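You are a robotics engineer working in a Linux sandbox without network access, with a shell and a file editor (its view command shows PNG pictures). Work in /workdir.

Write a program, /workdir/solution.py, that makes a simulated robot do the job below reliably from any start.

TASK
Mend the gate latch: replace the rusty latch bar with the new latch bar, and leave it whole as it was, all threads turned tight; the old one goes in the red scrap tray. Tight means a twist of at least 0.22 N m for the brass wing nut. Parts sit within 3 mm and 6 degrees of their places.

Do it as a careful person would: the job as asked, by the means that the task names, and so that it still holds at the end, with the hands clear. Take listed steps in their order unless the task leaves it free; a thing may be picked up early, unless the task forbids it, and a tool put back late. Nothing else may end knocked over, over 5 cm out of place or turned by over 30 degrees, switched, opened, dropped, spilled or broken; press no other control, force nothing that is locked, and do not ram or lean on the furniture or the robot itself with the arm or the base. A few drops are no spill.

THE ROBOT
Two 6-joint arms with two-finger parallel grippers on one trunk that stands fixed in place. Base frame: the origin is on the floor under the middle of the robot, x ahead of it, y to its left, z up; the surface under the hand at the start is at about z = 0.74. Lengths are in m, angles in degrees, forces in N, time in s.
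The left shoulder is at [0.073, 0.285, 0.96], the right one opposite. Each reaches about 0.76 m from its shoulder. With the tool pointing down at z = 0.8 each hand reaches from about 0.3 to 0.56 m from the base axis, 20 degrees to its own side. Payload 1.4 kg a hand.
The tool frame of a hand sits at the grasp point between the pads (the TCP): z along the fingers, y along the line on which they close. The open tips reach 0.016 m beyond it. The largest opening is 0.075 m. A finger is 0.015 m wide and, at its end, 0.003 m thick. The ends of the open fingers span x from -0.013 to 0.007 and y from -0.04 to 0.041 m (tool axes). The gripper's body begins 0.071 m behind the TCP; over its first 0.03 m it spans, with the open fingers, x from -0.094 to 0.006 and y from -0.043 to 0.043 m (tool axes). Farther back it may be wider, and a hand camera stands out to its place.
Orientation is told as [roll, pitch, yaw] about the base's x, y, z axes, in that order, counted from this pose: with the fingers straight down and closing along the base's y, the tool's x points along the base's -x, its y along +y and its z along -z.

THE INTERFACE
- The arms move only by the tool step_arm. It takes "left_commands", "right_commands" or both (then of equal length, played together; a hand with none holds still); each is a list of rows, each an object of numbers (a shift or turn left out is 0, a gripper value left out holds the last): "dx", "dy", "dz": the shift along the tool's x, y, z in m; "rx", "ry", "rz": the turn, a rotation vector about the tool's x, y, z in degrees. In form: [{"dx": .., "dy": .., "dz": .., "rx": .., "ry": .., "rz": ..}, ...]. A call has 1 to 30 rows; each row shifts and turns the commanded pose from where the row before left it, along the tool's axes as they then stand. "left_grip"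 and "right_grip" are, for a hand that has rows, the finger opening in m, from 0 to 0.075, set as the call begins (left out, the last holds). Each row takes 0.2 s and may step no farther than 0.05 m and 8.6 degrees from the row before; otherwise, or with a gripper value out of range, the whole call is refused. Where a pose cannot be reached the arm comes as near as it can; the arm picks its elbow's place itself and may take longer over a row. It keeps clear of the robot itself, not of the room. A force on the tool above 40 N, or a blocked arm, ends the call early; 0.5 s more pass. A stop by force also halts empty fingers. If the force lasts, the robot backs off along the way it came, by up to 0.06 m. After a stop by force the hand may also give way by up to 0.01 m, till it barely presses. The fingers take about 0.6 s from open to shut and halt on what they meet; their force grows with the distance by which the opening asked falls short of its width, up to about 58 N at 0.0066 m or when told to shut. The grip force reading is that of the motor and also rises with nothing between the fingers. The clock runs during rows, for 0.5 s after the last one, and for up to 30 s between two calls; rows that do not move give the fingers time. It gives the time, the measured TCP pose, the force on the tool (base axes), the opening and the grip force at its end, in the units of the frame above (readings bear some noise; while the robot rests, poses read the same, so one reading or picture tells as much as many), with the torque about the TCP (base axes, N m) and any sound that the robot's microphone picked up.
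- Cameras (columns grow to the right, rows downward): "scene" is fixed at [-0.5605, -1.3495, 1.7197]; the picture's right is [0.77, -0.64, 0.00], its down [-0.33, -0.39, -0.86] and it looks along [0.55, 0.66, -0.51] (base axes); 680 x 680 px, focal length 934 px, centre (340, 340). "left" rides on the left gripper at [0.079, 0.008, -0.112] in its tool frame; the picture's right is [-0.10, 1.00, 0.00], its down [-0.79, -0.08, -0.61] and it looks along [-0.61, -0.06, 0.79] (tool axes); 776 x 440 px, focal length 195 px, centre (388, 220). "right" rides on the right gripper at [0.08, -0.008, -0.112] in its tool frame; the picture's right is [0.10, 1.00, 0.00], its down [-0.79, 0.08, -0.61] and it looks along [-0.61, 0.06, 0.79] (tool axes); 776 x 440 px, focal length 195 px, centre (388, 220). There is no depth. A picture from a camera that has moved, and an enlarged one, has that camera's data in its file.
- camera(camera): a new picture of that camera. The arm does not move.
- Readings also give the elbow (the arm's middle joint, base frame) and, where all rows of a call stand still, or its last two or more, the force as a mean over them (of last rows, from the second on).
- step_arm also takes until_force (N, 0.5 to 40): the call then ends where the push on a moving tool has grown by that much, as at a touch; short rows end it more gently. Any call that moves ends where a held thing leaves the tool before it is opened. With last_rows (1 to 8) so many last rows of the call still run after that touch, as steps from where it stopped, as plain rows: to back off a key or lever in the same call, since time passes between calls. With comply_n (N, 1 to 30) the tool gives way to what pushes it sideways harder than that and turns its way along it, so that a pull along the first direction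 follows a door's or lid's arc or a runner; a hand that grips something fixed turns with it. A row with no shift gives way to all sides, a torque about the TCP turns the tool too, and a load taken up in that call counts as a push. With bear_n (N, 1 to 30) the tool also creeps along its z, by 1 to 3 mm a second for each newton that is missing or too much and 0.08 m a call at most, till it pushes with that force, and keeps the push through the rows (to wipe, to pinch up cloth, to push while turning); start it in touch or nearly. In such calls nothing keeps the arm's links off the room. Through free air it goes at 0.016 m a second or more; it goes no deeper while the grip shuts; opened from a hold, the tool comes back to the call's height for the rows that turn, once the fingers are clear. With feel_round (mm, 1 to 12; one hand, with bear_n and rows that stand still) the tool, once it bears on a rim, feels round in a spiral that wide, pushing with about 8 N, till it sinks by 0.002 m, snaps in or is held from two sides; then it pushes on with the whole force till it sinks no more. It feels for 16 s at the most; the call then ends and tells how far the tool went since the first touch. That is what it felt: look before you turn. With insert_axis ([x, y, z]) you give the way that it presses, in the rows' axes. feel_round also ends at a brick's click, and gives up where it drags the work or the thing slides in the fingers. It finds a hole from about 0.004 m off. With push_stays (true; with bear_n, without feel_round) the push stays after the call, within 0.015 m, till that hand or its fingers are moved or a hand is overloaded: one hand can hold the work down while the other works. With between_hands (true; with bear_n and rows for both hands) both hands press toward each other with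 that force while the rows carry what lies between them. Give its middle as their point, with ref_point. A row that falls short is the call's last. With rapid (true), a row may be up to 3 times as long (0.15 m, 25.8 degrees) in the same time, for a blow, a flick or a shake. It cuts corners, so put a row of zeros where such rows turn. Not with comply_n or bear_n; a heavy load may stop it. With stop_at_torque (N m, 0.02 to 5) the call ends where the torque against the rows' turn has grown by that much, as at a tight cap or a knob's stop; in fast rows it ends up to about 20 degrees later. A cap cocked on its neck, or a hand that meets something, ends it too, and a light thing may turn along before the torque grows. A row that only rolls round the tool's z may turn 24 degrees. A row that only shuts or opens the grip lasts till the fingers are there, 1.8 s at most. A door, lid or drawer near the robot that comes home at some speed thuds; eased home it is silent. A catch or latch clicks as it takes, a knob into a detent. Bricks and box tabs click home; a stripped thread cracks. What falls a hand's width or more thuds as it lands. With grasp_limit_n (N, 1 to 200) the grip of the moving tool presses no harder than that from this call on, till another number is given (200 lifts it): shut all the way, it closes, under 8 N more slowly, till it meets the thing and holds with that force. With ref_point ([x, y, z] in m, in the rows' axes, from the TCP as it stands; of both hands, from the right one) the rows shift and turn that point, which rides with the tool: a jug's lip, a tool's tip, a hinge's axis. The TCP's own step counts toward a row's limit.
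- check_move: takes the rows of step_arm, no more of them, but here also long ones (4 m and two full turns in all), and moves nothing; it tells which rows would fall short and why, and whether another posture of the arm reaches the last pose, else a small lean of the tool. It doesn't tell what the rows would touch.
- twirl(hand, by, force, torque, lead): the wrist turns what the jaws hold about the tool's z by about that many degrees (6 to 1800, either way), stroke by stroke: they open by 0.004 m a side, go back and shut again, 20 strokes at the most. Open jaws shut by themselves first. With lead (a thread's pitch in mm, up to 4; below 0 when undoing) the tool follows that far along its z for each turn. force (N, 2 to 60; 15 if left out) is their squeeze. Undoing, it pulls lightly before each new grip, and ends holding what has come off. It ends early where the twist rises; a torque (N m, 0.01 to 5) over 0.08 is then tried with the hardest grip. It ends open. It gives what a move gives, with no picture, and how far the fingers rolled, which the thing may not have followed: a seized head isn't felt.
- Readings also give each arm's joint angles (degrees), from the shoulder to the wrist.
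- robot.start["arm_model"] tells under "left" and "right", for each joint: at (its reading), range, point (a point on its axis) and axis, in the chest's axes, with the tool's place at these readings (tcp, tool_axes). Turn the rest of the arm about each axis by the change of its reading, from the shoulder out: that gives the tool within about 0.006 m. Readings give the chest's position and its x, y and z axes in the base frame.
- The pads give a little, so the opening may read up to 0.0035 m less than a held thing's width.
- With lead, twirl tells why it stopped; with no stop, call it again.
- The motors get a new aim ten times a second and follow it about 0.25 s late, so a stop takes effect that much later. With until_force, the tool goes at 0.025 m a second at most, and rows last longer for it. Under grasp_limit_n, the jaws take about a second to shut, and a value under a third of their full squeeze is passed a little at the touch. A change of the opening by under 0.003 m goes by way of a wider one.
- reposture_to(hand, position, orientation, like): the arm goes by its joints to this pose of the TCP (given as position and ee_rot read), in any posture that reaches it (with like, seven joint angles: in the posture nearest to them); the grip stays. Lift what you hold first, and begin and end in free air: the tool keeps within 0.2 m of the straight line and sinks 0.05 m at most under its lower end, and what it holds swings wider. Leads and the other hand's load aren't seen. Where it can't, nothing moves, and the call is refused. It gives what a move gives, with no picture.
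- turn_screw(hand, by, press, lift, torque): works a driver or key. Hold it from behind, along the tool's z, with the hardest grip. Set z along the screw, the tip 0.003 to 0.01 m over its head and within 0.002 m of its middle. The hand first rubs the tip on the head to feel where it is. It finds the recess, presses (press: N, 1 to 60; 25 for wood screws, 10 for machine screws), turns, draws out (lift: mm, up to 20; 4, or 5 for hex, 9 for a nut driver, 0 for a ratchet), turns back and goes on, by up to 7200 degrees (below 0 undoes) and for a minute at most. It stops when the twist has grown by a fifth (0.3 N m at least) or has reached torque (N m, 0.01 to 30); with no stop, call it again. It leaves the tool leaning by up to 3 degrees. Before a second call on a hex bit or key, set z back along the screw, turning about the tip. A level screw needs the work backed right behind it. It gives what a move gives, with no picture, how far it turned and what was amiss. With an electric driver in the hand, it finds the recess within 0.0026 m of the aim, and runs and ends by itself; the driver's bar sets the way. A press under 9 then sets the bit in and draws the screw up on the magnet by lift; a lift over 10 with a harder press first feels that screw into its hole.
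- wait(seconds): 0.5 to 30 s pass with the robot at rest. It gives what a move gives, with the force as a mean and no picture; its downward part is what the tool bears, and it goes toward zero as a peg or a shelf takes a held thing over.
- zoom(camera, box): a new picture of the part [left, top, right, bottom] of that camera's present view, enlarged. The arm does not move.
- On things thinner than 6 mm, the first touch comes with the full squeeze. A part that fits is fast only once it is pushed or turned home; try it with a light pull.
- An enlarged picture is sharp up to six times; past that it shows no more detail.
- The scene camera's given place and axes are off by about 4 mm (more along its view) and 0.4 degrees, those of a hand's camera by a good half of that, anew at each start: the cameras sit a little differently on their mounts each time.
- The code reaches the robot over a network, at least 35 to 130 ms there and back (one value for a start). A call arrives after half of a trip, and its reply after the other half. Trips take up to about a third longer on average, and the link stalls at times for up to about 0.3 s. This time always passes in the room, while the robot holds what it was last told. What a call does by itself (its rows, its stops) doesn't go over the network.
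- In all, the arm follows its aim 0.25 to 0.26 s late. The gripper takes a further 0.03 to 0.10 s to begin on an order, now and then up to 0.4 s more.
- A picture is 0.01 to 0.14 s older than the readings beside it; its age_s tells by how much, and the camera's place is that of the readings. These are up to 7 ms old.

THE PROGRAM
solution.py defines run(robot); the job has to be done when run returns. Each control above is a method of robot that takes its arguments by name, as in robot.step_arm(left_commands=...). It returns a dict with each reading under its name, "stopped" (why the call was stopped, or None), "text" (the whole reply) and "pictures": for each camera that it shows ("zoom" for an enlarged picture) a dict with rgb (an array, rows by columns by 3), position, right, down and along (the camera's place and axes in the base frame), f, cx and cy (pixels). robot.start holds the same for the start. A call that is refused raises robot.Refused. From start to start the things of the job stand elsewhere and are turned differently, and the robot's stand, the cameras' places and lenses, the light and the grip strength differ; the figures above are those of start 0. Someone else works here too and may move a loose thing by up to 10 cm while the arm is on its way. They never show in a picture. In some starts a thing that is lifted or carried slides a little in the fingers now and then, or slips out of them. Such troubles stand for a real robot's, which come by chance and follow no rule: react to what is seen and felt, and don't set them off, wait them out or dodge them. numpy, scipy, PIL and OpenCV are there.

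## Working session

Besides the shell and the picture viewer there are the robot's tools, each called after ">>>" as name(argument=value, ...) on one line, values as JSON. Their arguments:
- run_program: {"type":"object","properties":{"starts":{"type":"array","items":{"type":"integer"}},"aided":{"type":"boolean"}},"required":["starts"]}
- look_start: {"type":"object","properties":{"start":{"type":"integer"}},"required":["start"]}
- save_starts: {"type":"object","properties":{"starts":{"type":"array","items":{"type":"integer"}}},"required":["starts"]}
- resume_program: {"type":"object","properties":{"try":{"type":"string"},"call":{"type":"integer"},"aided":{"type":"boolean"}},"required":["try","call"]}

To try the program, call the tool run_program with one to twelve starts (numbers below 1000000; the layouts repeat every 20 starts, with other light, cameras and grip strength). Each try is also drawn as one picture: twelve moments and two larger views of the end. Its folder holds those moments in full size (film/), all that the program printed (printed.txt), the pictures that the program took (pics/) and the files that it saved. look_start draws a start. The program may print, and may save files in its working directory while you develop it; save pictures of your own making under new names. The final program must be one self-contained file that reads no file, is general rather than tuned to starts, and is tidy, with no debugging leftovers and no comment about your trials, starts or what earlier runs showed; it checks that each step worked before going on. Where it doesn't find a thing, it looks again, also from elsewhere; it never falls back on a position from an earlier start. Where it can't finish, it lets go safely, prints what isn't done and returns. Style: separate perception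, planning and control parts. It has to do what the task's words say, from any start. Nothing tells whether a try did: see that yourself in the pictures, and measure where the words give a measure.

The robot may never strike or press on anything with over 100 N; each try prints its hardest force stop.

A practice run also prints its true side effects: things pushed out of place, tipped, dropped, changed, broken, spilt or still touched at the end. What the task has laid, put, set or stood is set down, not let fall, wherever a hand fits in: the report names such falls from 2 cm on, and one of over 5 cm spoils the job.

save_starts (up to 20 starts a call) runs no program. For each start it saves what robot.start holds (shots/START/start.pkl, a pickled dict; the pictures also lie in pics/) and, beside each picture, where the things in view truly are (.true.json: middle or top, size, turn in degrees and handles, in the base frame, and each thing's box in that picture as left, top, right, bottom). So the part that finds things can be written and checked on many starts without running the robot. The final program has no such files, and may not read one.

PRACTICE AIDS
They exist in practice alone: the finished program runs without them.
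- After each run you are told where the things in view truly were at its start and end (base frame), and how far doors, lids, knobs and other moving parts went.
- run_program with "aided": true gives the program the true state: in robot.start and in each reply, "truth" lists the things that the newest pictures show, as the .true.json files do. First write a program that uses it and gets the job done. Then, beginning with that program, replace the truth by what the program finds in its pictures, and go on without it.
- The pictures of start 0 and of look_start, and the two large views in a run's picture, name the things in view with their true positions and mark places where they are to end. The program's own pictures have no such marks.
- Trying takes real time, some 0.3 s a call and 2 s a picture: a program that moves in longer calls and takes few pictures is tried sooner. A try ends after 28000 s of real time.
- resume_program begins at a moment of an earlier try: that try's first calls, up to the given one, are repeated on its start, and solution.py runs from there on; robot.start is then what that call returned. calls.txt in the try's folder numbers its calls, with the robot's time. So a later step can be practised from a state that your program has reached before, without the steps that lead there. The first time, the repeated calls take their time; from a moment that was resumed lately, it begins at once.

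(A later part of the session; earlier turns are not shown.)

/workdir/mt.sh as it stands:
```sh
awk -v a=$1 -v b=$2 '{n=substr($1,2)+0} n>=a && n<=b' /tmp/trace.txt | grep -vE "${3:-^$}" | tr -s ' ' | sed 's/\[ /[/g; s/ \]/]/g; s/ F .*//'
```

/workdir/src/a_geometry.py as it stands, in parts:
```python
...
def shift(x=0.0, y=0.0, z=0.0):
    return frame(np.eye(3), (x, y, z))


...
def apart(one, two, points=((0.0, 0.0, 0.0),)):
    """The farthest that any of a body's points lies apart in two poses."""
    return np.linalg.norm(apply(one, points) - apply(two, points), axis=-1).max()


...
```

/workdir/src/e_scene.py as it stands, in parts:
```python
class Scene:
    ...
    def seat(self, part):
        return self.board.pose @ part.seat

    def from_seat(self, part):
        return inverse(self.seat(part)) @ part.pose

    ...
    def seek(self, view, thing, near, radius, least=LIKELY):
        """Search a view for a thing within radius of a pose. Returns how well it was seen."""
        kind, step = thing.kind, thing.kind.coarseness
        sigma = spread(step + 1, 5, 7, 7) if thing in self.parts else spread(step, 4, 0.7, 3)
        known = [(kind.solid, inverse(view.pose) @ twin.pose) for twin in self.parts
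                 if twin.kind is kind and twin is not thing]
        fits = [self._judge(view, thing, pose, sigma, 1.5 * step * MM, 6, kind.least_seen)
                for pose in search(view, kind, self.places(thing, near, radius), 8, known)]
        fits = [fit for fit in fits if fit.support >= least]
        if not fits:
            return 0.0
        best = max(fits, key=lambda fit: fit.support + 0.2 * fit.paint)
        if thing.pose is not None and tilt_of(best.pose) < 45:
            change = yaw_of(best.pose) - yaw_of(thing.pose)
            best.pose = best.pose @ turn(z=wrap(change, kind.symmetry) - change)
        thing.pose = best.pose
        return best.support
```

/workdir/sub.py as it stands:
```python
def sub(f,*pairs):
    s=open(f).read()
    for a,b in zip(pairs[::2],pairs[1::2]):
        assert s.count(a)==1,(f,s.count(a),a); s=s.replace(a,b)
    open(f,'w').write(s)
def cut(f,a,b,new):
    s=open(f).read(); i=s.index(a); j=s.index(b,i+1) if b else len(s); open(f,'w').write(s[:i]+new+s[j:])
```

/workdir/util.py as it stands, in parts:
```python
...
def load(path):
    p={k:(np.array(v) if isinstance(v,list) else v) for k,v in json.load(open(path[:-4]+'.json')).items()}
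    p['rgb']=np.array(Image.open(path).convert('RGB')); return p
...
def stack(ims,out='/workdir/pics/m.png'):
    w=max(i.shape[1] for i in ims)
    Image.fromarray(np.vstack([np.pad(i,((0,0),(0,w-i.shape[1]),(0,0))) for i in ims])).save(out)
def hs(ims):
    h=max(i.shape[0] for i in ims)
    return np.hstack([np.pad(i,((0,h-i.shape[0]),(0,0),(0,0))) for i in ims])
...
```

View /workdir/pics/m.png

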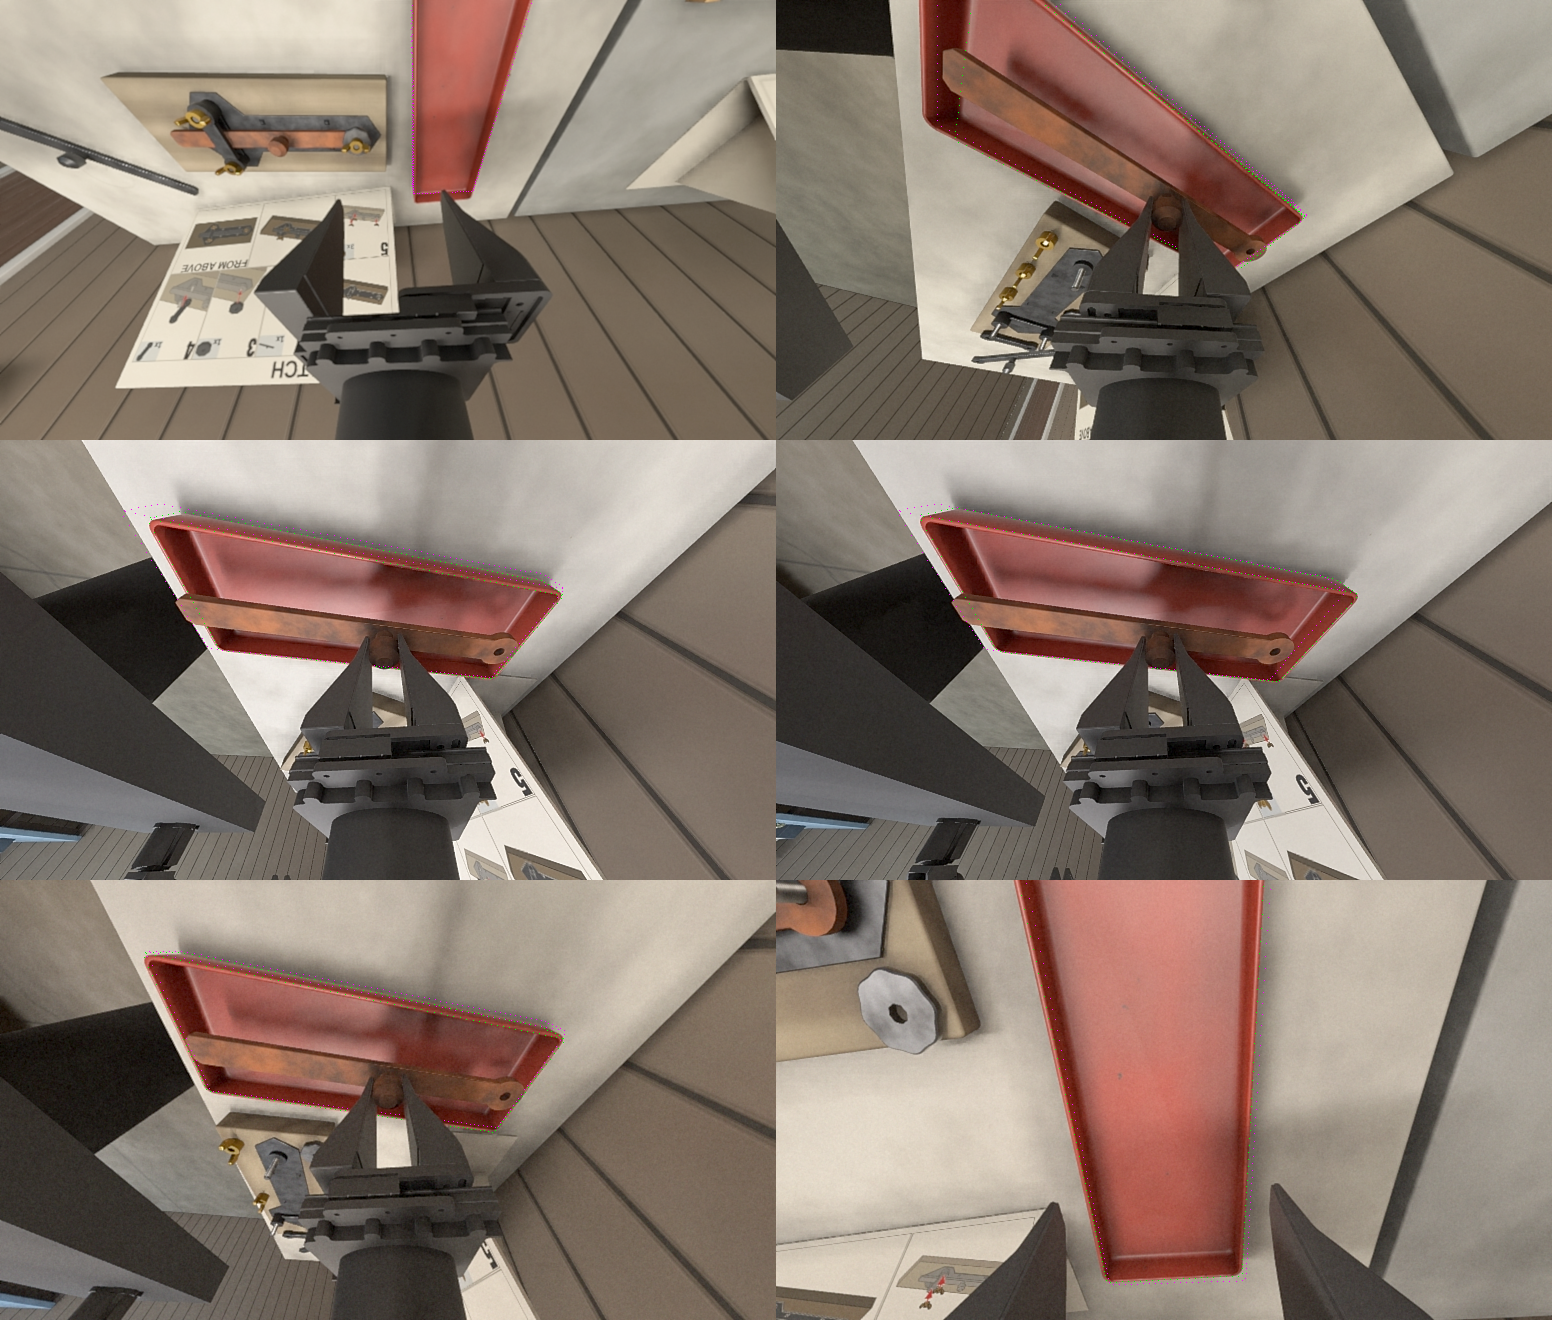

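View /workdir/pics/m2.png

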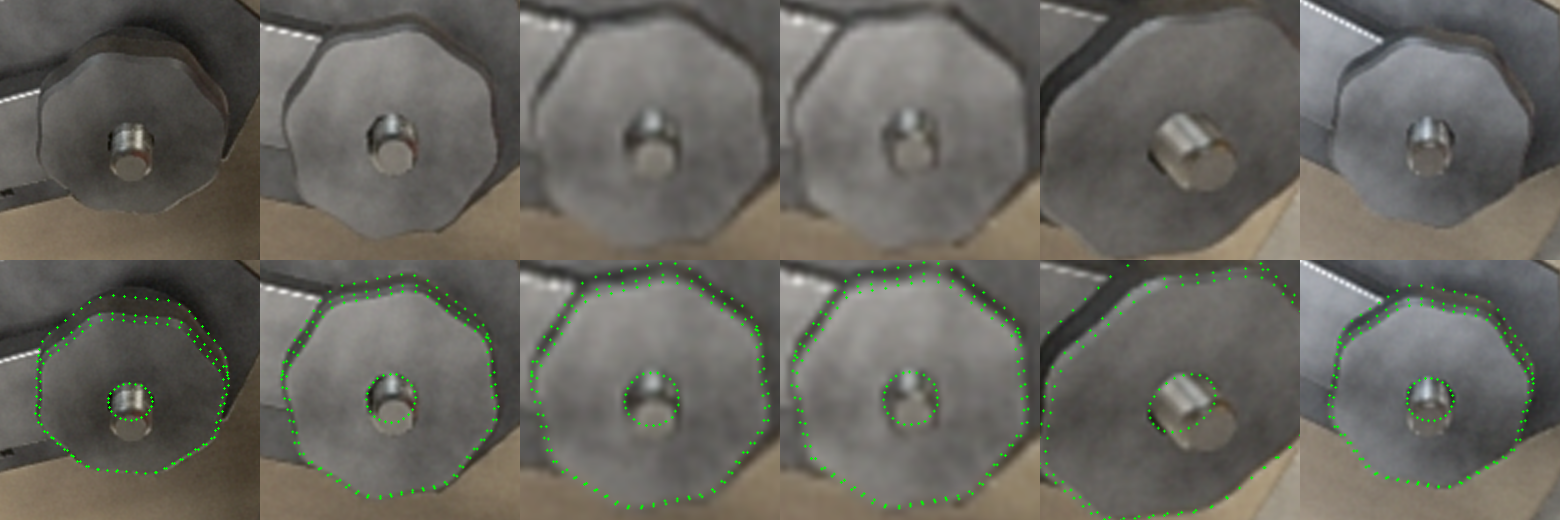

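```bash
cd /workdir; python3 - <<'EOF'
from sub import *
sub('src/e_scene.py',"""        thing.pose = best.pose
        return best.support
""","""        thing.pose = best.pose
        if thing in self.parts:
            self._keep_above_seat(view, thing)
        return best.support

    def _keep_above_seat(self, view, part):
        \"\"\"A picture tells depth least well: a part that seems sunk into its seat is nearer.\"\"\"
        sunk, sight = -self.from_seat(part)[2, 3], (view.pose - part.pose)[:3, 3]
        if sunk > 0 and apart(part.pose, self.seat(part)) < 0.01:
            part.pose = shift(*sight * sunk / sight[2]) @ part.pose
""")
EOF
sh mk.sh dev.py; python3 mock.py 3
```

```text
3 OK 1197s p194 cpu13 (0.88, 641) [] {}
```

>>> run_program(starts=[22,23,25,27,28,29,30,32,34,35,36,39], aided=true)

```text
start 22: the program ran to its end; ended at 1088 s after 709 calls; force stops 0; side effects: none; picture: runs/010_start22/film.png
truly, at the start (base frame, m): latch board middle [0.337, -0.157, 0.772], turned -87.0 degrees; new latch bar middle [0.318, -0.444, 0.758], turned -6.0 degrees; iron rosette middle [0.331, -0.032, 0.789], turned -87.0 degrees; guide strap middle [0.34, -0.212, 0.79], turned 3.0 degrees; brass wing nut middle [0.331, -0.032, 0.803], turned -87.0 degrees; brass wing nut middle [0.306, -0.213, 0.805], turned -87.0 degrees; brass wing nut middle [0.374, -0.21, 0.805], turned -87.0 degrees; rusty latch bar middle [0.337, -0.147, 0.795], turned -87.0 degrees; red scrap tray top [0.34, 0.115, 0.744], turned -90.0 degrees; red scrap tray middle [0.34, 0.115, 0.755], turned -90.0 degrees; gate latch leaflet middle [0.498, -0.186, 0.888], turned -93.0 degrees; beeswax candle middle [0.235, 0.364, 0.783], turned -90.0 degrees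; beeswax candle middle [0.235, 0.412, 0.783], turned -90.0 degrees; beeswax candle middle [0.235, 0.46, 0.783], turned -90.0 degrees
truly, at the end (base frame, m): latch board middle [0.338, -0.157, 0.772], turned -87.0 degrees; new latch bar middle [0.337, -0.147, 0.795], turned -87.0 degrees; iron rosette middle [0.331, -0.032, 0.789], turned -87.0 degrees; guide strap middle [0.341, -0.211, 0.79], turned 3.0 degrees; brass wing nut middle [0.331, -0.032, 0.803], turned -5.0 degrees; brass wing nut middle [0.307, -0.214, 0.805], turned -29.0 degrees; brass wing nut middle [0.375, -0.21, 0.805], turned -29.0 degrees; rusty latch bar middle [0.34, 0.116, 0.762], turned -180.0 degrees; red scrap tray top [0.34, 0.115, 0.744], turned -90.0 degrees; beeswax candle middle [0.235, 0.364, 0.783], turned -90.0 degrees; beeswax candle middle [0.235, 0.412, 0.783], turned -90.0 degrees; beeswax candle middle [0.235, 0.46, 0.783], turned -90.0 degrees; beeswax candle middle [0.235, 0.508, 0.783], turned -90.0 degrees; red scrap tray middle [0.34, 0.115, 0.755], turned -90.0 degrees; beeswax candle middle [0.235, 0.556, 0.783], turned -90.0 degrees; gate latch leaflet middle [0.498, -0.186, 0.888], turned -93.0 degrees
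The gate latch is mended.

calls 709 pics 167 clock 1088.3 cpu 52

start 23: the program ran to its end; ended at 1323 s after 980 calls; force stops 0; side effects: none; picture: runs/010_start23/film.png
truly, at the start (base frame, m): latch board middle [0.385, -0.007, 0.772], turned -102.0 degrees; new latch bar middle [0.465, -0.319, 0.758], turned 13.0 degrees; iron rosette middle [0.41, 0.115, 0.789], turned -102.0 degrees; guide strap middle [0.374, -0.061, 0.79], turned -12.0 degrees; brass wing nut middle [0.41, 0.115, 0.803], turned -102.0 degrees; brass wing nut middle [0.341, -0.055, 0.805], turned -102.0 degrees; brass wing nut middle [0.408, -0.068, 0.805], turned -102.0 degrees; rusty latch bar middle [0.387, 0.002, 0.795], turned -102.0 degrees; red scrap tray top [0.39, 0.265, 0.744], turned -90.0 degrees; red scrap tray middle [0.39, 0.265, 0.755], turned -90.0 degrees; gate latch leaflet middle [0.557, -0.047, 0.888], turned -90.0 degrees; beeswax candle middle [0.285, 0.514, 0.783], turned -90.0 degrees; beeswax candle middle [0.285, 0.562, 0.783], turned -90.0 degrees
truly, at the end (base frame, m): latch board middle [0.384, -0.007, 0.772], turned -102.0 degrees; new latch bar middle [0.387, 0.003, 0.795], turned -101.0 degrees; iron rosette middle [0.409, 0.115, 0.789], turned -101.0 degrees; guide strap middle [0.374, -0.06, 0.79], turned -11.0 degrees; brass wing nut middle [0.409, 0.115, 0.803], turned 103.0 degrees; brass wing nut middle [0.34, -0.054, 0.805], turned -14.0 degrees; brass wing nut middle [0.406, -0.068, 0.805], turned -27.0 degrees; rusty latch bar middle [0.394, 0.263, 0.762], turned 180.0 degrees; red scrap tray top [0.39, 0.265, 0.744], turned -90.0 degrees; red scrap tray middle [0.39, 0.265, 0.755], turned -90.0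 degrees; beeswax candle middle [0.285, 0.514, 0.783], turned -90.0 degrees; beeswax candle middle [0.285, 0.562, 0.783], turned -90.0 degrees; brass spacer middle [0.155, 0.55, 0.757], turned -90.0 degrees; beeswax candle middle [0.285, 0.61, 0.783], turned -90.0 degrees; brass candle cup middle [0.078, 0.55, 0.757], turned -90.0 degrees; brass candle cup middle [0.01, 0.515, 0.757], turned -90.0 degrees
Setback: the new bar has shifted in the fingers.
Setback: the rosette has shifted in the fingers.
Setback: the near wing nut is not as it was left.
Setback: the rosette is not as it was left.
Setback: the strap is not as it was left.
The gate latch is mended.

calls 980 pics 222 clock 1322.5 cpu 92

start 25: the program ran to its end; ended at 1137 s after 866 calls; force stops 0; side effects: none; picture: runs/010_start25/film.png
truly, at the start (base frame, m): latch board middle [0.265, -0.156, 0.772], turned -116.0 degrees; new latch bar middle [0.267, -0.396, 0.758], turned 5.0 degrees; iron rosette middle [0.32, -0.043, 0.789], turned -116.0 degrees; guide strap middle [0.24, -0.205, 0.79], turned -26.0 degrees; brass wing nut middle [0.32, -0.043, 0.803], turned -116.0 degrees; brass wing nut middle [0.21, -0.19, 0.805], turned -116.0 degrees; brass wing nut middle [0.271, -0.22, 0.805], turned -116.0 degrees; rusty latch bar middle [0.269, -0.147, 0.795], turned -116.0 degrees; red scrap tray top [0.29, 0.115, 0.744], turned -90.0 degrees; red scrap tray middle [0.29, 0.115, 0.755], turned -90.0 degrees; gate latch leaflet middle [0.474, -0.175, 0.888], turned -90.0 degrees; beeswax candle middle [0.185, 0.364, 0.783], turned -90.0 degrees; beeswax candle middle [0.185, 0.412, 0.783], turned -90.0 degrees
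truly, at the end (base frame, m): latch board middle [0.265, -0.156, 0.772], turned -116.0 degrees; new latch bar middle [0.271, -0.147, 0.795], turned -116.0 degrees; iron rosette middle [0.321, -0.043, 0.789], turned -117.0 degrees; guide strap middle [0.241, -0.206, 0.79], turned -26.0 degrees; brass wing nut middle [0.32, -0.043, 0.803], turned -10.0 degrees; brass wing nut middle [0.211, -0.19, 0.805], turned -73.0 degrees; brass wing nut middle [0.272, -0.22, 0.805], turned -28.0 degrees; rusty latch bar middle [0.296, 0.118, 0.762], turned 180.0 degrees; red scrap tray top [0.29, 0.115, 0.744], turned -90.0 degrees; red scrap tray middle [0.29, 0.115, 0.755], turned -90.0 degrees; gate latch leaflet middle [0.474, -0.175, 0.888], turned -90.0 degrees; candlestick leaflet middle [0.379, 0.705, 0.873], turned -90.0 degrees
Setback: the rosette is not between the fingers.
The gate latch is mended.

calls 866 pics 196 clock 1137.1 cpu 66

start 27: the program ran to its end; ended at 1102 s after 788 calls; force stops 0; side effects: none; picture: runs/010_start27/film.png
truly, at the start (base frame, m): latch board middle [0.393, -0.145, 0.772], turned -110.0 degrees; new latch bar middle [0.407, -0.476, 0.758], turned -20.0 degrees; iron rosette middle [0.437, -0.028, 0.789], turned -110.0 degrees; guide strap middle [0.374, -0.197, 0.79], turned -20.0 degrees; brass wing nut middle [0.437, -0.028, 0.803], turned -110.0 degrees; brass wing nut middle [0.342, -0.185, 0.805], turned -110.0 degrees; brass wing nut middle [0.406, -0.209, 0.805], turned -110.0 degrees; rusty latch bar middle [0.397, -0.136, 0.795], turned -110.0 degrees; red scrap tray top [0.44, 0.115, 0.744], turned -90.0 degrees; red scrap tray middle [0.44, 0.115, 0.755], turned -90.0 degrees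; gate latch leaflet middle [0.609, -0.183, 0.888], turned -89.0 degrees; beeswax candle middle [0.335, 0.364, 0.783], turned -90.0 degrees; beeswax candle middle [0.335, 0.412, 0.783], turned -90.0 degrees; brass spacer middle [0.205, 0.4, 0.757], turned -90.0 degrees
truly, at the end (base frame, m): latch board middle [0.392, -0.148, 0.772], turned -111.0 degrees; new latch bar middle [0.395, -0.139, 0.795], turned -111.0 degrees; iron rosette middle [0.437, -0.032, 0.789], turned -111.0 degrees; guide strap middle [0.373, -0.199, 0.79], turned -20.0 degrees; brass wing nut middle [0.436, -0.031, 0.803], turned -9.0 degrees; brass wing nut middle [0.34, -0.188, 0.805], turned -29.0 degrees; brass wing nut middle [0.404, -0.212, 0.805], turned -114.0 degrees; rusty latch bar middle [0.441, 0.116, 0.762], turned 180.0 degrees; red scrap tray top [0.44, 0.115, 0.744], turned -90.0 degrees; brass spacer middle [0.205, 0.4, 0.757], turned -90.0 degrees; beeswax candle middle [0.335, 0.46, 0.783], turned -90.0 degrees; iron ball middle [0.205, 0.485, 0.76], turned -90.0 degrees; beeswax candle middle [0.335, 0.508, 0.783], turned -90.0 degrees; beeswax candle middle [0.335, 0.556, 0.783], turned -90.0 degrees; red scrap tray middle [0.44, 0.115, 0.755], turned -90.0 degrees; candlestick foot middle [0.24, 0.705, 0.819], turned -90.0 degrees
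Setback: the pivot wing nut is not as it was left.
The gate latch is mended.

calls 788 pics 175 clock 1101.7 cpu 61

start 28: the program ran to its end; ended at 1032 s after 706 calls; force stops 0; side effects: none; picture: runs/010_start28/film.png
truly, at the start (base frame, m): latch board middle [0.293, -0.28, 0.772], turned -90.0 degrees; new latch bar middle [0.443, -0.534, 0.758], turned 170.0 degrees; iron rosette middle [0.293, -0.155, 0.789], turned -90.0 degrees; guide strap middle [0.293, -0.335, 0.79], turned 0.0 degrees; brass wing nut middle [0.293, -0.155, 0.803], turned -90.0 degrees; brass wing nut middle [0.259, -0.335, 0.805], turned -90.0 degrees; brass wing nut middle [0.327, -0.335, 0.805], turned -90.0 degrees; rusty latch bar middle [0.293, -0.27, 0.795], turned -90.0 degrees; red scrap tray top [0.34, 0.065, 0.744], turned -90.0 degrees; red scrap tray middle [0.34, 0.065, 0.755], turned -90.0 degrees; gate latch leaflet middle [0.52, -0.269, 0.888], turned -89.0 degrees; beeswax candle middle [0.235, 0.314, 0.783], turned -90.0 degrees; beeswax candle middle [0.235, 0.362, 0.783], turned -90.0 degrees
truly, at the end (base frame, m): latch board middle [0.294, -0.28, 0.772], turned -90.0 degrees; new latch bar middle [0.294, -0.27, 0.795], turned -90.0 degrees; iron rosette middle [0.294, -0.155, 0.789], turned -90.0 degrees; guide strap middle [0.295, -0.335, 0.79], turned 0.0 degrees; brass wing nut middle [0.294, -0.155, 0.803], turned 164.0 degrees; brass wing nut middle [0.261, -0.335, 0.805], turned -34.0 degrees; brass wing nut middle [0.329, -0.335, 0.805], turned -35.0 degrees; rusty latch bar middle [0.339, 0.068, 0.762], turned 0.0 degrees; red scrap tray top [0.34, 0.065, 0.744], turned -90.0 degrees; beeswax candle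 middle [0.235, 0.314, 0.783], turned -90.0 degrees; red scrap tray middle [0.34, 0.065, 0.755], turned -90.0 degrees; gate latch leaflet middle [0.52, -0.269, 0.888], turned -89.0 degrees; candlestick leaflet middle [0.429, 0.655, 0.873], turned -90.0 degrees; candlestick foot middle [0.14, 0.655, 0.819], turned -90.0 degrees; bench light switch middle [0.554, -0.75, 1.151], turned to 12.0 degrees (shut -12.0, open 12.0)
truly, parts that move: bench light switch turns from -12 (shut) to 12 (open) degrees: 12 at the start, 12 to 12 on the way, 12 at the end
The gate latch is mended.

calls 706 pics 170 clock 1031.7 cpu 56

start 29: the program ran to its end; ended at 227 s after 114 calls; force stops 0; side effects: none; picture: runs/010_start29/film.png
truly, at the start (base frame, m): latch board middle [0.245, -0.131, 0.772], turned -82.0 degrees; new latch bar middle [0.269, -0.455, 0.758], turned 147.0 degrees; iron rosette middle [0.227, -0.007, 0.789], turned -82.0 degrees; guide strap middle [0.253, -0.185, 0.79], turned 8.0 degrees; brass wing nut middle [0.227, -0.007, 0.803], turned -82.0 degrees; brass wing nut middle [0.219, -0.19, 0.805], turned -82.0 degrees; brass wing nut middle [0.286, -0.18, 0.805], turned -82.0 degrees; rusty latch bar middle [0.243, -0.121, 0.795], turned -82.0 degrees; red scrap tray top [0.29, 0.115, 0.744], turned -90.0 degrees; gate latch leaflet middle [0.472, -0.197, 0.888], turned -91.0 degrees; red scrap tray middle [0.29, 0.115, 0.755], turned -90.0 degrees; beeswax candle middle [0.185, 0.364, 0.783], turned -90.0 degrees; beeswax candle middle [0.185, 0.412, 0.783], turned -90.0 degrees
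truly, at the end (base frame, m): latch board middle [0.245, -0.131, 0.772], turned -82.0 degrees; new latch bar middle [0.269, -0.455, 0.758], turned 147.0 degrees; iron rosette middle [0.227, -0.007, 0.789], turned -82.0 degrees; guide strap middle [0.253, -0.185, 0.79], turned 8.0 degrees; brass wing nut middle [0.227, -0.007, 0.803], turned -82.0 degrees; brass wing nut middle [0.219, -0.19, 0.805], turned -82.0 degrees; brass wing nut middle [0.286, -0.18, 0.805], turned -82.0 degrees; rusty latch bar middle [0.243, -0.121, 0.795], turned -82.0 degrees; red scrap tray top [0.29, 0.115, 0.744], turned -90.0 degrees; beeswax candle middle [0.185, 0.364, 0.783], turned -90.0 degrees; beeswax candle middle [0.185, 0.412, 0.783], turned -90.0 degrees; beeswax candle middle [0.185, 0.508, 0.783], turned -90.0 degrees; red scrap tray middle [0.29, 0.115, 0.755], turned -90.0 degrees; beeswax candle middle [0.185, 0.556, 0.783], turned -90.0 degrees; gate latch leaflet middle [0.472, -0.197, 0.888], turned -91.0 degrees; candlestick leaflet middle [0.379, 0.705, 0.873], turned -90.0 degrees
Setback: the latch board is not where it was.
Setback: the latch board is not where it was.
Setback: the latch board is not where it was.
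Setback: the latch board is not where it was.
Setback: the pivot wing nut is not between the fingers.
Setback: the latch board is not where it was.
Setback: the latch board is not where it was.
Not done: the rusty bar is not in the scrap tray; the new bar is not in its place; the pivot wing nut is not tight; the near wing nut is not tight; the far wing nut is not tight.

calls 114 pics 48 clock 226.9 cpu 101

start 30: the program ran to its end; ended at 244 s after 143 calls; force stops 0; side effects: none; picture: runs/010_start30/film.png
truly, at the start (base frame, m): latch board middle [0.241, -0.116, 0.772], turned -112.0 degrees; new latch bar middle [0.314, -0.42, 0.758], turned -37.0 degrees; iron rosette middle [0.287, 0.001, 0.789], turned -112.0 degrees; guide strap middle [0.221, -0.167, 0.79], turned -22.0 degrees; brass wing nut middle [0.287, 0.001, 0.803], turned -112.0 degrees; brass wing nut middle [0.189, -0.154, 0.805], turned -112.0 degrees; brass wing nut middle [0.252, -0.179, 0.805], turned -112.0 degrees; rusty latch bar middle [0.245, -0.106, 0.795], turned -112.0 degrees; red scrap tray top [0.29, 0.215, 0.744], turned -90.0 degrees; gate latch leaflet middle [0.467, -0.081, 0.888], turned -85.0 degrees; red scrap tray middle [0.29, 0.215, 0.755], turned -90.0 degrees
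truly, at the end (base frame, m): latch board middle [0.241, -0.116, 0.772], turned -111.0 degrees; new latch bar middle [0.314, -0.42, 0.758], turned -37.0 degrees; iron rosette middle [0.287, 0.0, 0.789], turned -105.0 degrees; guide strap middle [0.22, -0.167, 0.79], turned -21.0 degrees; brass wing nut middle [0.247, 0.033, 0.778], turned 98.0 degrees; brass wing nut middle [0.189, -0.155, 0.805], turned -111.0 degrees; brass wing nut middle [0.252, -0.18, 0.805], turned -111.0 degrees; rusty latch bar middle [0.244, -0.107, 0.795], turned -111.0 degrees; red scrap tray top [0.29, 0.215, 0.744], turned -90.0 degrees; red scrap tray middle [0.29, 0.215, 0.755], turned -90.0 degrees; beeswax candle middle [0.185, 0.464, 0.783], turned -90.0 degrees; beeswax candle middle [0.185, 0.512, 0.783], turned -90.0 degrees; beeswax candle middle [0.185, 0.56, 0.783], turned -90.0 degrees; beeswax candle middle [0.185, 0.608, 0.783], turned -90.0 degrees
Setback: the latch board is not where it was.
Setback: the latch board is not where it was.
Setback: the latch board is not where it was.
Setback: the latch board is not where it was.
Not done: the rusty bar is not in the scrap tray; the new bar is not in its place; the pivot wing nut is not in its place; the near wing nut is not in its place; the pivot wing nut is not tight; the near wing nut is not tight; the far wing nut is not tight.

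calls 143 pics 40 clock 243.8 cpu 46

start 32: the program ran to its end; ended at 153 s after 67 calls; force stops 0; side effects: none; picture: runs/010_start32/film.png
truly, at the start (base frame, m): latch board middle [0.251, -0.141, 0.772], turned -63.0 degrees; new latch bar middle [0.255, -0.462, 0.758], turned -64.0 degrees; iron rosette middle [0.195, -0.029, 0.789], turned -63.0 degrees; guide strap middle [0.276, -0.19, 0.79], turned 27.0 degrees; brass wing nut middle [0.195, -0.029, 0.803], turned -63.0 degrees; brass wing nut middle [0.245, -0.205, 0.805], turned -63.0 degrees; brass wing nut middle [0.306, -0.175, 0.805], turned -63.0 degrees; rusty latch bar middle [0.247, -0.132, 0.795], turned -63.0 degrees; red scrap tray top [0.29, 0.115, 0.744], turned -90.0 degrees; red scrap tray middle [0.29, 0.115, 0.755], turned -90.0 degrees; gate latch leaflet middle [0.466, -0.181, 0.888], turned -92.0 degrees; beeswax candle middle [0.185, 0.364, 0.783], turned -90.0 degrees; beeswax candle middle [0.185, 0.412, 0.783], turned -90.0 degrees
truly, at the end (base frame, m): latch board middle [0.251, -0.141, 0.772], turned -63.0 degrees; new latch bar middle [0.255, -0.462, 0.758], turned -64.0 degrees; iron rosette middle [0.195, -0.029, 0.789], turned -63.0 degrees; guide strap middle [0.276, -0.19, 0.79], turned 27.0 degrees; brass wing nut middle [0.195, -0.029, 0.803], turned -63.0 degrees; brass wing nut middle [0.245, -0.205, 0.805], turned -63.0 degrees; brass wing nut middle [0.306, -0.175, 0.805], turned -63.0 degrees; rusty latch bar middle [0.247, -0.132, 0.795], turned -63.0 degrees; red scrap tray top [0.29, 0.115, 0.744], turned -90.0 degrees; beeswax candle middle [0.185, 0.364, 0.783], turned -90.0 degrees; beeswax candle middle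 [0.185, 0.412, 0.783], turned -90.0 degrees; beeswax candle middle [0.185, 0.46, 0.783], turned -90.0 degrees; red scrap tray middle [0.29, 0.115, 0.755], turned -90.0 degrees; gate latch leaflet middle [0.466, -0.181, 0.888], turned -92.0 degrees; candlestick leaflet middle [0.379, 0.705, 0.873], turned -90.0 degrees
Setback: the latch board is not where it was.
Setback: the latch board is not where it was.
Setback: the latch board is not where it was.
Setback: the latch board is not where it was.
Setback: the latch board is not where it was.
Setback: the latch board is not where it was.
Setback: the latch board is not where it was.
Not done: the job is not begun.

calls 67 pics 17 clock 153.1 cpu 46

start 34: the program ran to its end; ended at 1116 s after 725 calls; force stops 0; side effects: none; picture: runs/010_start34/film.png
truly, at the start (base frame, m): latch board middle [0.383, -0.186, 0.772], turned -92.0 degrees; new latch bar middle [0.476, -0.507, 0.758], turned -12.0 degrees; iron rosette middle [0.387, -0.061, 0.789], turned -92.0 degrees; guide strap middle [0.381, -0.241, 0.79], turned -2.0 degrees; brass wing nut middle [0.387, -0.061, 0.803], turned -92.0 degrees; brass wing nut middle [0.347, -0.24, 0.805], turned -92.0 degrees; brass wing nut middle [0.415, -0.242, 0.805], turned -92.0 degrees; rusty latch bar middle [0.383, -0.176, 0.795], turned -92.0 degrees; red scrap tray top [0.39, 0.065, 0.744], turned -90.0 degrees; red scrap tray middle [0.39, 0.065, 0.755], turned -90.0 degrees; gate latch leaflet middle [0.543, -0.224, 0.888], turned -90.0 degrees; beeswax candle middle [0.285, 0.314, 0.783], turned -90.0 degrees; beeswax candle middle [0.285, 0.362, 0.783], turned -90.0 degrees; brass spacer middle [0.155, 0.35, 0.757],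 turned -90.0 degrees; beeswax candle middle [0.285, 0.41, 0.783], turned -90.0 degrees
truly, at the end (base frame, m): latch board middle [0.384, -0.186, 0.772], turned -92.0 degrees; new latch bar middle [0.384, -0.176, 0.795], turned -92.0 degrees; iron rosette middle [0.388, -0.062, 0.789], turned -92.0 degrees; guide strap middle [0.383, -0.241, 0.79], turned -2.0 degrees; brass wing nut middle [0.388, -0.061, 0.803], turned 156.0 degrees; brass wing nut middle [0.348, -0.24, 0.805], turned -33.0 degrees; brass wing nut middle [0.416, -0.242, 0.805], turned -32.0 degrees; rusty latch bar middle [0.386, 0.063, 0.762], turned -180.0 degrees; red scrap tray top [0.39, 0.065, 0.744], turned -90.0 degrees; beeswax candle middle [0.285, 0.314, 0.783], turned -90.0 degrees; beeswax candle middle [0.285, 0.362, 0.783], turned -90.0 degrees; beeswax candle middle [0.285, 0.41, 0.783], turned -90.0 degrees; beeswax candle middle [0.285, 0.458, 0.783], turned -90.0 degrees; beeswax candle middle [0.285, 0.506, 0.783], turned -90.0 degrees; red scrap tray middle [0.39, 0.065, 0.755], turned -90.0 degrees; candlestick foot middle [0.19, 0.655, 0.819], turned -90.0 degrees
Not done: the strap is not in its place.

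calls 725 pics 168 clock 1116.1 cpu 58

start 35: the program ran to its end; ended at 1103 s after 750 calls; force stops 0; side effects: none; picture: runs/010_start35/film.png
truly, at the start (base frame, m): latch board middle [0.271, -0.155, 0.772], turned -108.0 degrees; new latch bar middle [0.309, -0.512, 0.758], turned -25.0 degrees; iron rosette middle [0.309, -0.035, 0.789], turned -108.0 degrees; guide strap middle [0.255, -0.207, 0.79], turned -18.0 degrees; brass wing nut middle [0.309, -0.035, 0.803], turned -108.0 degrees; brass wing nut middle [0.222, -0.197, 0.805], turned -108.0 degrees; brass wing nut middle [0.287, -0.217, 0.805], turned -108.0 degrees; rusty latch bar middle [0.274, -0.145, 0.795], turned -108.0 degrees; red scrap tray top [0.29, 0.115, 0.744], turned -90.0 degrees; gate latch leaflet middle [0.473, -0.198, 0.888], turned -91.0 degrees; red scrap tray middle [0.29, 0.115, 0.755], turned -90.0 degrees; beeswax candle middle [0.185, 0.364, 0.783], turned -90.0 degrees; beeswax candle middle [0.185, 0.412, 0.783], turned -90.0 degrees
truly, at the end (base frame, m): latch board middle [0.273, -0.155, 0.772], turned -107.0 degrees; new latch bar middle [0.276, -0.145, 0.795], turned -107.0 degrees; iron rosette middle [0.309, -0.036, 0.789], turned -105.0 degrees; guide strap middle [0.256, -0.207, 0.79], turned -17.0 degrees; brass wing nut middle [0.31, -0.035, 0.803], turned 163.0 degrees; brass wing nut middle [0.224, -0.197, 0.805], turned -26.0 degrees; brass wing nut middle [0.289, -0.217, 0.805], turned -30.0 degrees; rusty latch bar middle [0.306, 0.117, 0.762], turned -179.0 degrees; red scrap tray top [0.29, 0.115, 0.744], turned -90.0 degrees; red scrap tray middle [0.29, 0.115, 0.755], turned -90.0 degrees; bench light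 switch middle [0.504, -0.7, 1.151], turned to 12.0 degrees (shut -12.0, open 12.0); gate latch leaflet middle [0.473, -0.198, 0.888], turned -91.0 degrees; brass candle cup middle [-0.09, 0.365, 0.757], turned -90.0 degrees; candlestick leaflet middle [0.379, 0.705, 0.873], turned -90.0 degrees; brass candle cup middle [-0.09, 0.435, 0.757], turned -90.0 degrees
truly, parts that move: bench light switch turns from -12 (shut) to 12 (open) degrees: 12 at the start, 12 to 12 on the way, 12 at the end
Setback: there is no room to put the rusty bar down.
Setback: the strap is not as it was left.
The gate latch is mended.

calls 750 pics 177 clock 1102.8 cpu 71

start 36: the program ran to its end; ended at 235 s after 124 calls; force stops 0; side effects: none; picture: runs/010_start36/film.png
truly, at the start (base frame, m): latch board middle [0.253, -0.139, 0.772], turned -74.0 degrees; new latch bar middle [0.316, -0.45, 0.758], turned -7.0 degrees; iron rosette middle [0.22, -0.019, 0.789], turned -74.0 degrees; guide strap middle [0.268, -0.192, 0.79], turned 16.0 degrees; brass wing nut middle [0.22, -0.019, 0.803], turned -74.0 degrees; brass wing nut middle [0.235, -0.201, 0.805], turned -74.0 degrees; brass wing nut middle [0.301, -0.183, 0.805], turned -74.0 degrees; rusty latch bar middle [0.251, -0.129, 0.795], turned -74.0 degrees; red scrap tray top [0.29, 0.115, 0.744], turned -90.0 degrees; gate latch leaflet middle [0.475, -0.182, 0.888], turned -92.0 degrees; red scrap tray middle [0.29, 0.115, 0.755], turned -90.0 degrees; beeswax candle middle [0.185, 0.364, 0.783], turned -90.0 degrees; beeswax candle middle [0.185, 0.412, 0.783], turned -90.0 degrees
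truly, at the end (base frame, m): latch board middle [0.253, -0.139, 0.772], turned -74.0 degrees; new latch bar middle [0.316, -0.45, 0.758], turned -7.0 degrees; iron rosette middle [0.22, -0.019, 0.789], turned -74.0 degrees; guide strap middle [0.268, -0.192, 0.79], turned 16.0 degrees; brass wing nut middle [0.22, -0.019, 0.803], turned -74.0 degrees; brass wing nut middle [0.235, -0.201, 0.805], turned -74.0 degrees; brass wing nut middle [0.301, -0.183, 0.805], turned -74.0 degrees; rusty latch bar middle [0.251, -0.129, 0.795], turned -74.0 degrees; red scrap tray top [0.29, 0.115, 0.744], turned -90.0 degrees; beeswax candle middle [0.185, 0.364, 0.783], turned -90.0 degrees; beeswax candle middle [0.185, 0.412, 0.783], turned -90.0 degrees; beeswax candle middle [0.185, 0.46, 0.783], turned -90.0 degrees; beeswax candle middle [0.185, 0.508, 0.783], turned -90.0 degrees; red scrap tray middle [0.29, 0.115, 0.755], turned -90.0 degrees; beeswax candle middle [0.185, 0.556, 0.783], turned -90.0 degrees; gate latch leaflet middle [0.475, -0.182, 0.888], turned -92.0 degrees
Setback: the latch board is not where it was.
Setback: the latch board is not where it was.
Setback: the latch board is not where it was.
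Setback: the latch board is not where it was.
Setback: the latch board is not where it was.
Setback: the latch board is not where it was.
Setback: the latch board is not where it was.
Not done: the rusty bar is not in the scrap tray; the new bar is not in its place; the pivot wing nut is not tight; the near wing nut is not tight; the far wing nut is not tight.

calls 124 pics 53 clock 235.2 cpu 105

start 39: the program ran to its end; ended at 1110 s after 814 calls; force stops 0; side effects: none; picture: runs/010_start39/film.png
truly, at the start (base frame, m): latch board middle [0.352, -0.045, 0.772], turned -79.0 degrees; new latch bar middle [0.338, -0.357, 0.758], turned -11.0 degrees; iron rosette middle [0.328, 0.077, 0.789], turned -79.0 degrees; guide strap middle [0.363, -0.099, 0.79], turned 11.0 degrees; brass wing nut middle [0.328, 0.077, 0.803], turned -79.0 degrees; brass wing nut middle [0.329, -0.106, 0.805], turned -79.0 degrees; brass wing nut middle [0.396, -0.093, 0.805], turned -79.0 degrees; rusty latch bar middle [0.35, -0.035, 0.795], turned -79.0 degrees; red scrap tray top [0.34, 0.215, 0.744], turned -90.0 degrees; gate latch leaflet middle [0.528, -0.088, 0.888], turned -89.0 degrees; red scrap tray middle [0.34, 0.215, 0.755], turned -90.0 degrees; beeswax candle middle [0.235, 0.464, 0.783], turned -90.0 degrees; beeswax candle middle [0.235, 0.512, 0.783], turned -90.0 degrees
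truly, at the end (base frame, m): latch board middle [0.352, -0.045, 0.772], turned -78.0 degrees; new latch bar middle [0.349, -0.036, 0.795], turned -79.0 degrees; iron rosette middle [0.328, 0.076, 0.789], turned -79.0 degrees; guide strap middle [0.364, -0.1, 0.79], turned 11.0 degrees; brass wing nut middle [0.327, 0.077, 0.803], turned 5.0 degrees; brass wing nut middle [0.33, -0.106, 0.805], turned -16.0 degrees; brass wing nut middle [0.396, -0.092, 0.805], turned -11.0 degrees; rusty latch bar middle [0.34, 0.217, 0.762], turned 0.0 degrees; red scrap tray top [0.34, 0.215, 0.744], turned -90.0 degrees; beeswax candle middle [0.235, 0.464, 0.783], turned -90.0 degrees; red scrap tray middle [0.34, 0.215, 0.755], turned -90.0 degrees; beeswax candle middle [0.235, 0.512, 0.783], turned -90.0 degrees; beeswax candle middle [0.235, 0.56, 0.783], turned -90.0 degrees; brass spacer middle [0.105, 0.5, 0.757], turned -90.0 degrees; beeswax candle middle [0.235, 0.608, 0.783], turned -90.0 degrees; iron ball middle [0.105, 0.585, 0.76], turned -90.0 degrees
Setback: the new bar does not go onto its stud.
The gate latch is mended.

calls 814 pics 190 clock 1109.5 cpu 60
```

```bash
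cd /workdir; cp -r src src_v2; for s in 29 30 32 36; do grep -B2 TROUBLE runs/010_start$s/trace.txt | grep -v "^--" | head -6 | tr -s ' ' | cut -c1-110; done
cat >> sn.py <<'EOF'
def picat(run,n):
    d='runs/'+run; log=pickle.load(open(d+'/log.pkl','rb')); k=sum(l[0] in('zoom','camera') for l in log[:n])
    return [p for p in sorted(glob.glob(d+'/pics/*.png'),key=lambda p:int(p.split('/')[-1].split('_')[0])) if '/000_' not in p][k-1]
def troubles(run,what=''):
    return [int(l.split()[0][1:]) for l in open(f'runs/{run}/trace.txt') if 'TROUBLE' in l and what in l]
def grid(ims,cols,w=520,out='/workdir/pics/m.png'):
    ims=[cv2.resize(i,(w,int(w*i.shape[0]/i.shape[1])),interpolation=cv2.INTER_AREA) for i in ims]; stack([hs(ims[i:i+cols]) for i in range(0,len(ims),cols)],out)
EOF
python3 - <<'EOF'
from sn import *
ims=[]
for s,ks in ((29,(0,4)),(30,(0,)),(32,(0,)),(36,(0,3))):
    r=f'010_start{s}'
    for k in ks: ims.append(load(picat(r,troubles(r)[k]))['rgb'])
grid(ims,3)
EOF
```

```text
[41 93s] arm r 5 at [229.1 -4. 815.3 0.1 -0.7 8.3] off [-0.1 0.3 2.5 -0. 0.2 -0.2] o46.0 F [-0.4 -0.4 1.6] T0.
[42 93s] align right False [] [ 250.2 -127.5 740. 0. -81.3] err[5.2 3.5 0. ] yaw0.7 tilt0
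[42 93s] TROUBLE the latch board is not where it was
[50 110s] arm r 4 at [227.8 -5. 844.5 1.4 -8.4 9.2] off [-0.2 -0.2 0.1 -0.1 0.1 -0.1] o46.0 F [ 1.8 2.6 -1.4] 
[51 110s] align right False [] [ 250.1 -127.6 740. 0. -81.3] err[5.1 3.4 0. ] yaw0.7 tilt0
[51 110s] TROUBLE the latch board is not where it was
[115 198s] arm r 8 at [ 198. -154.1 846.6 -0.1 23.6 -21.1] off [-0.9 1.1 -0. -0.2 -0.3 -0. ] o46.5 F [ 3. 1.7 
[116 198s] align right False [] [ 247.1 -114.8 740. 0. -111.1] err[6.1 1.2 0. ] yaw-0.1 tilt0
[116 198s] TROUBLE the latch board is not where it was
[122 209s] arm r 5 at [ 197.3 -152.6 898.3 0.1 0.1 0.2] off [-0.3 1.6 -1.7 0.1 0.1 0.2] o74.5 F [2.9 0.7 0.5] 
[123 209s] align right False [] [ 249. -115. 740. 0. -110.9] err[8. 1. 0.] yaw0.1 tilt0
[123 209s] TROUBLE the latch board is not where it was
[5 9s] arm l 6 at [176.4 -34.1 919.6 0.1 0.2 0. ] off [-0.4 1.4 -0.4 0.1 0.2 -0. ] o75.0 F [0.3 0. 0.8] T-0.06
[6 9s] align left False [] [ 235.7 -140.1 740. 0. -60.6] err[-15.3 0.9 0. ] yaw2.4 tilt0
[6 9s] TROUBLE the latch board is not where it was
[14 30s] arm l 13 at [181.4 -36.1 920.5 -0.1 0.2 -0.1] off [-1.7 -0.2 0.5 -0.1 0.2 -0.1] o75.0 F [-1.3 2.9 -0.
[15 30s] align left False [] [ 242.3 -140.3 740. 0. -60.5] err[-8.7 0.7 0. ] yaw2.5 tilt0
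[15 30s] TROUBLE the latch board is not where it was
[29 56s] arm r 5 at [210.9 -31.1 814.3 0.5 -0.6 13.3] off [-0.2 -0.6 1.3 -0. -0.2 0. ] o45.9 F [0.5 0.6 1.1] T
[30 56s] align right False [] [ 241.5 -151.5 740. 0. -76.9] err[-11.5 -12.5 0. ] yaw-2.9 tilt0
[30 56s] TROUBLE the latch board is not where it was
[44 86s] arm r 5 at [209.2 -30.5 812.8 1.2 0.1 13.3] off [-1.5 0.3 0.3 0.2 -0. -0. ] o45.9 F [-0.1 -0.4 0.4] T
[45 86s] align right False [] [ 240.8 -151.8 740. 0. -77. ] err[-12.2 -12.8 0. ] yaw-3.0 tilt0
[45 86s] TROUBLE the latch board is not where it was
```

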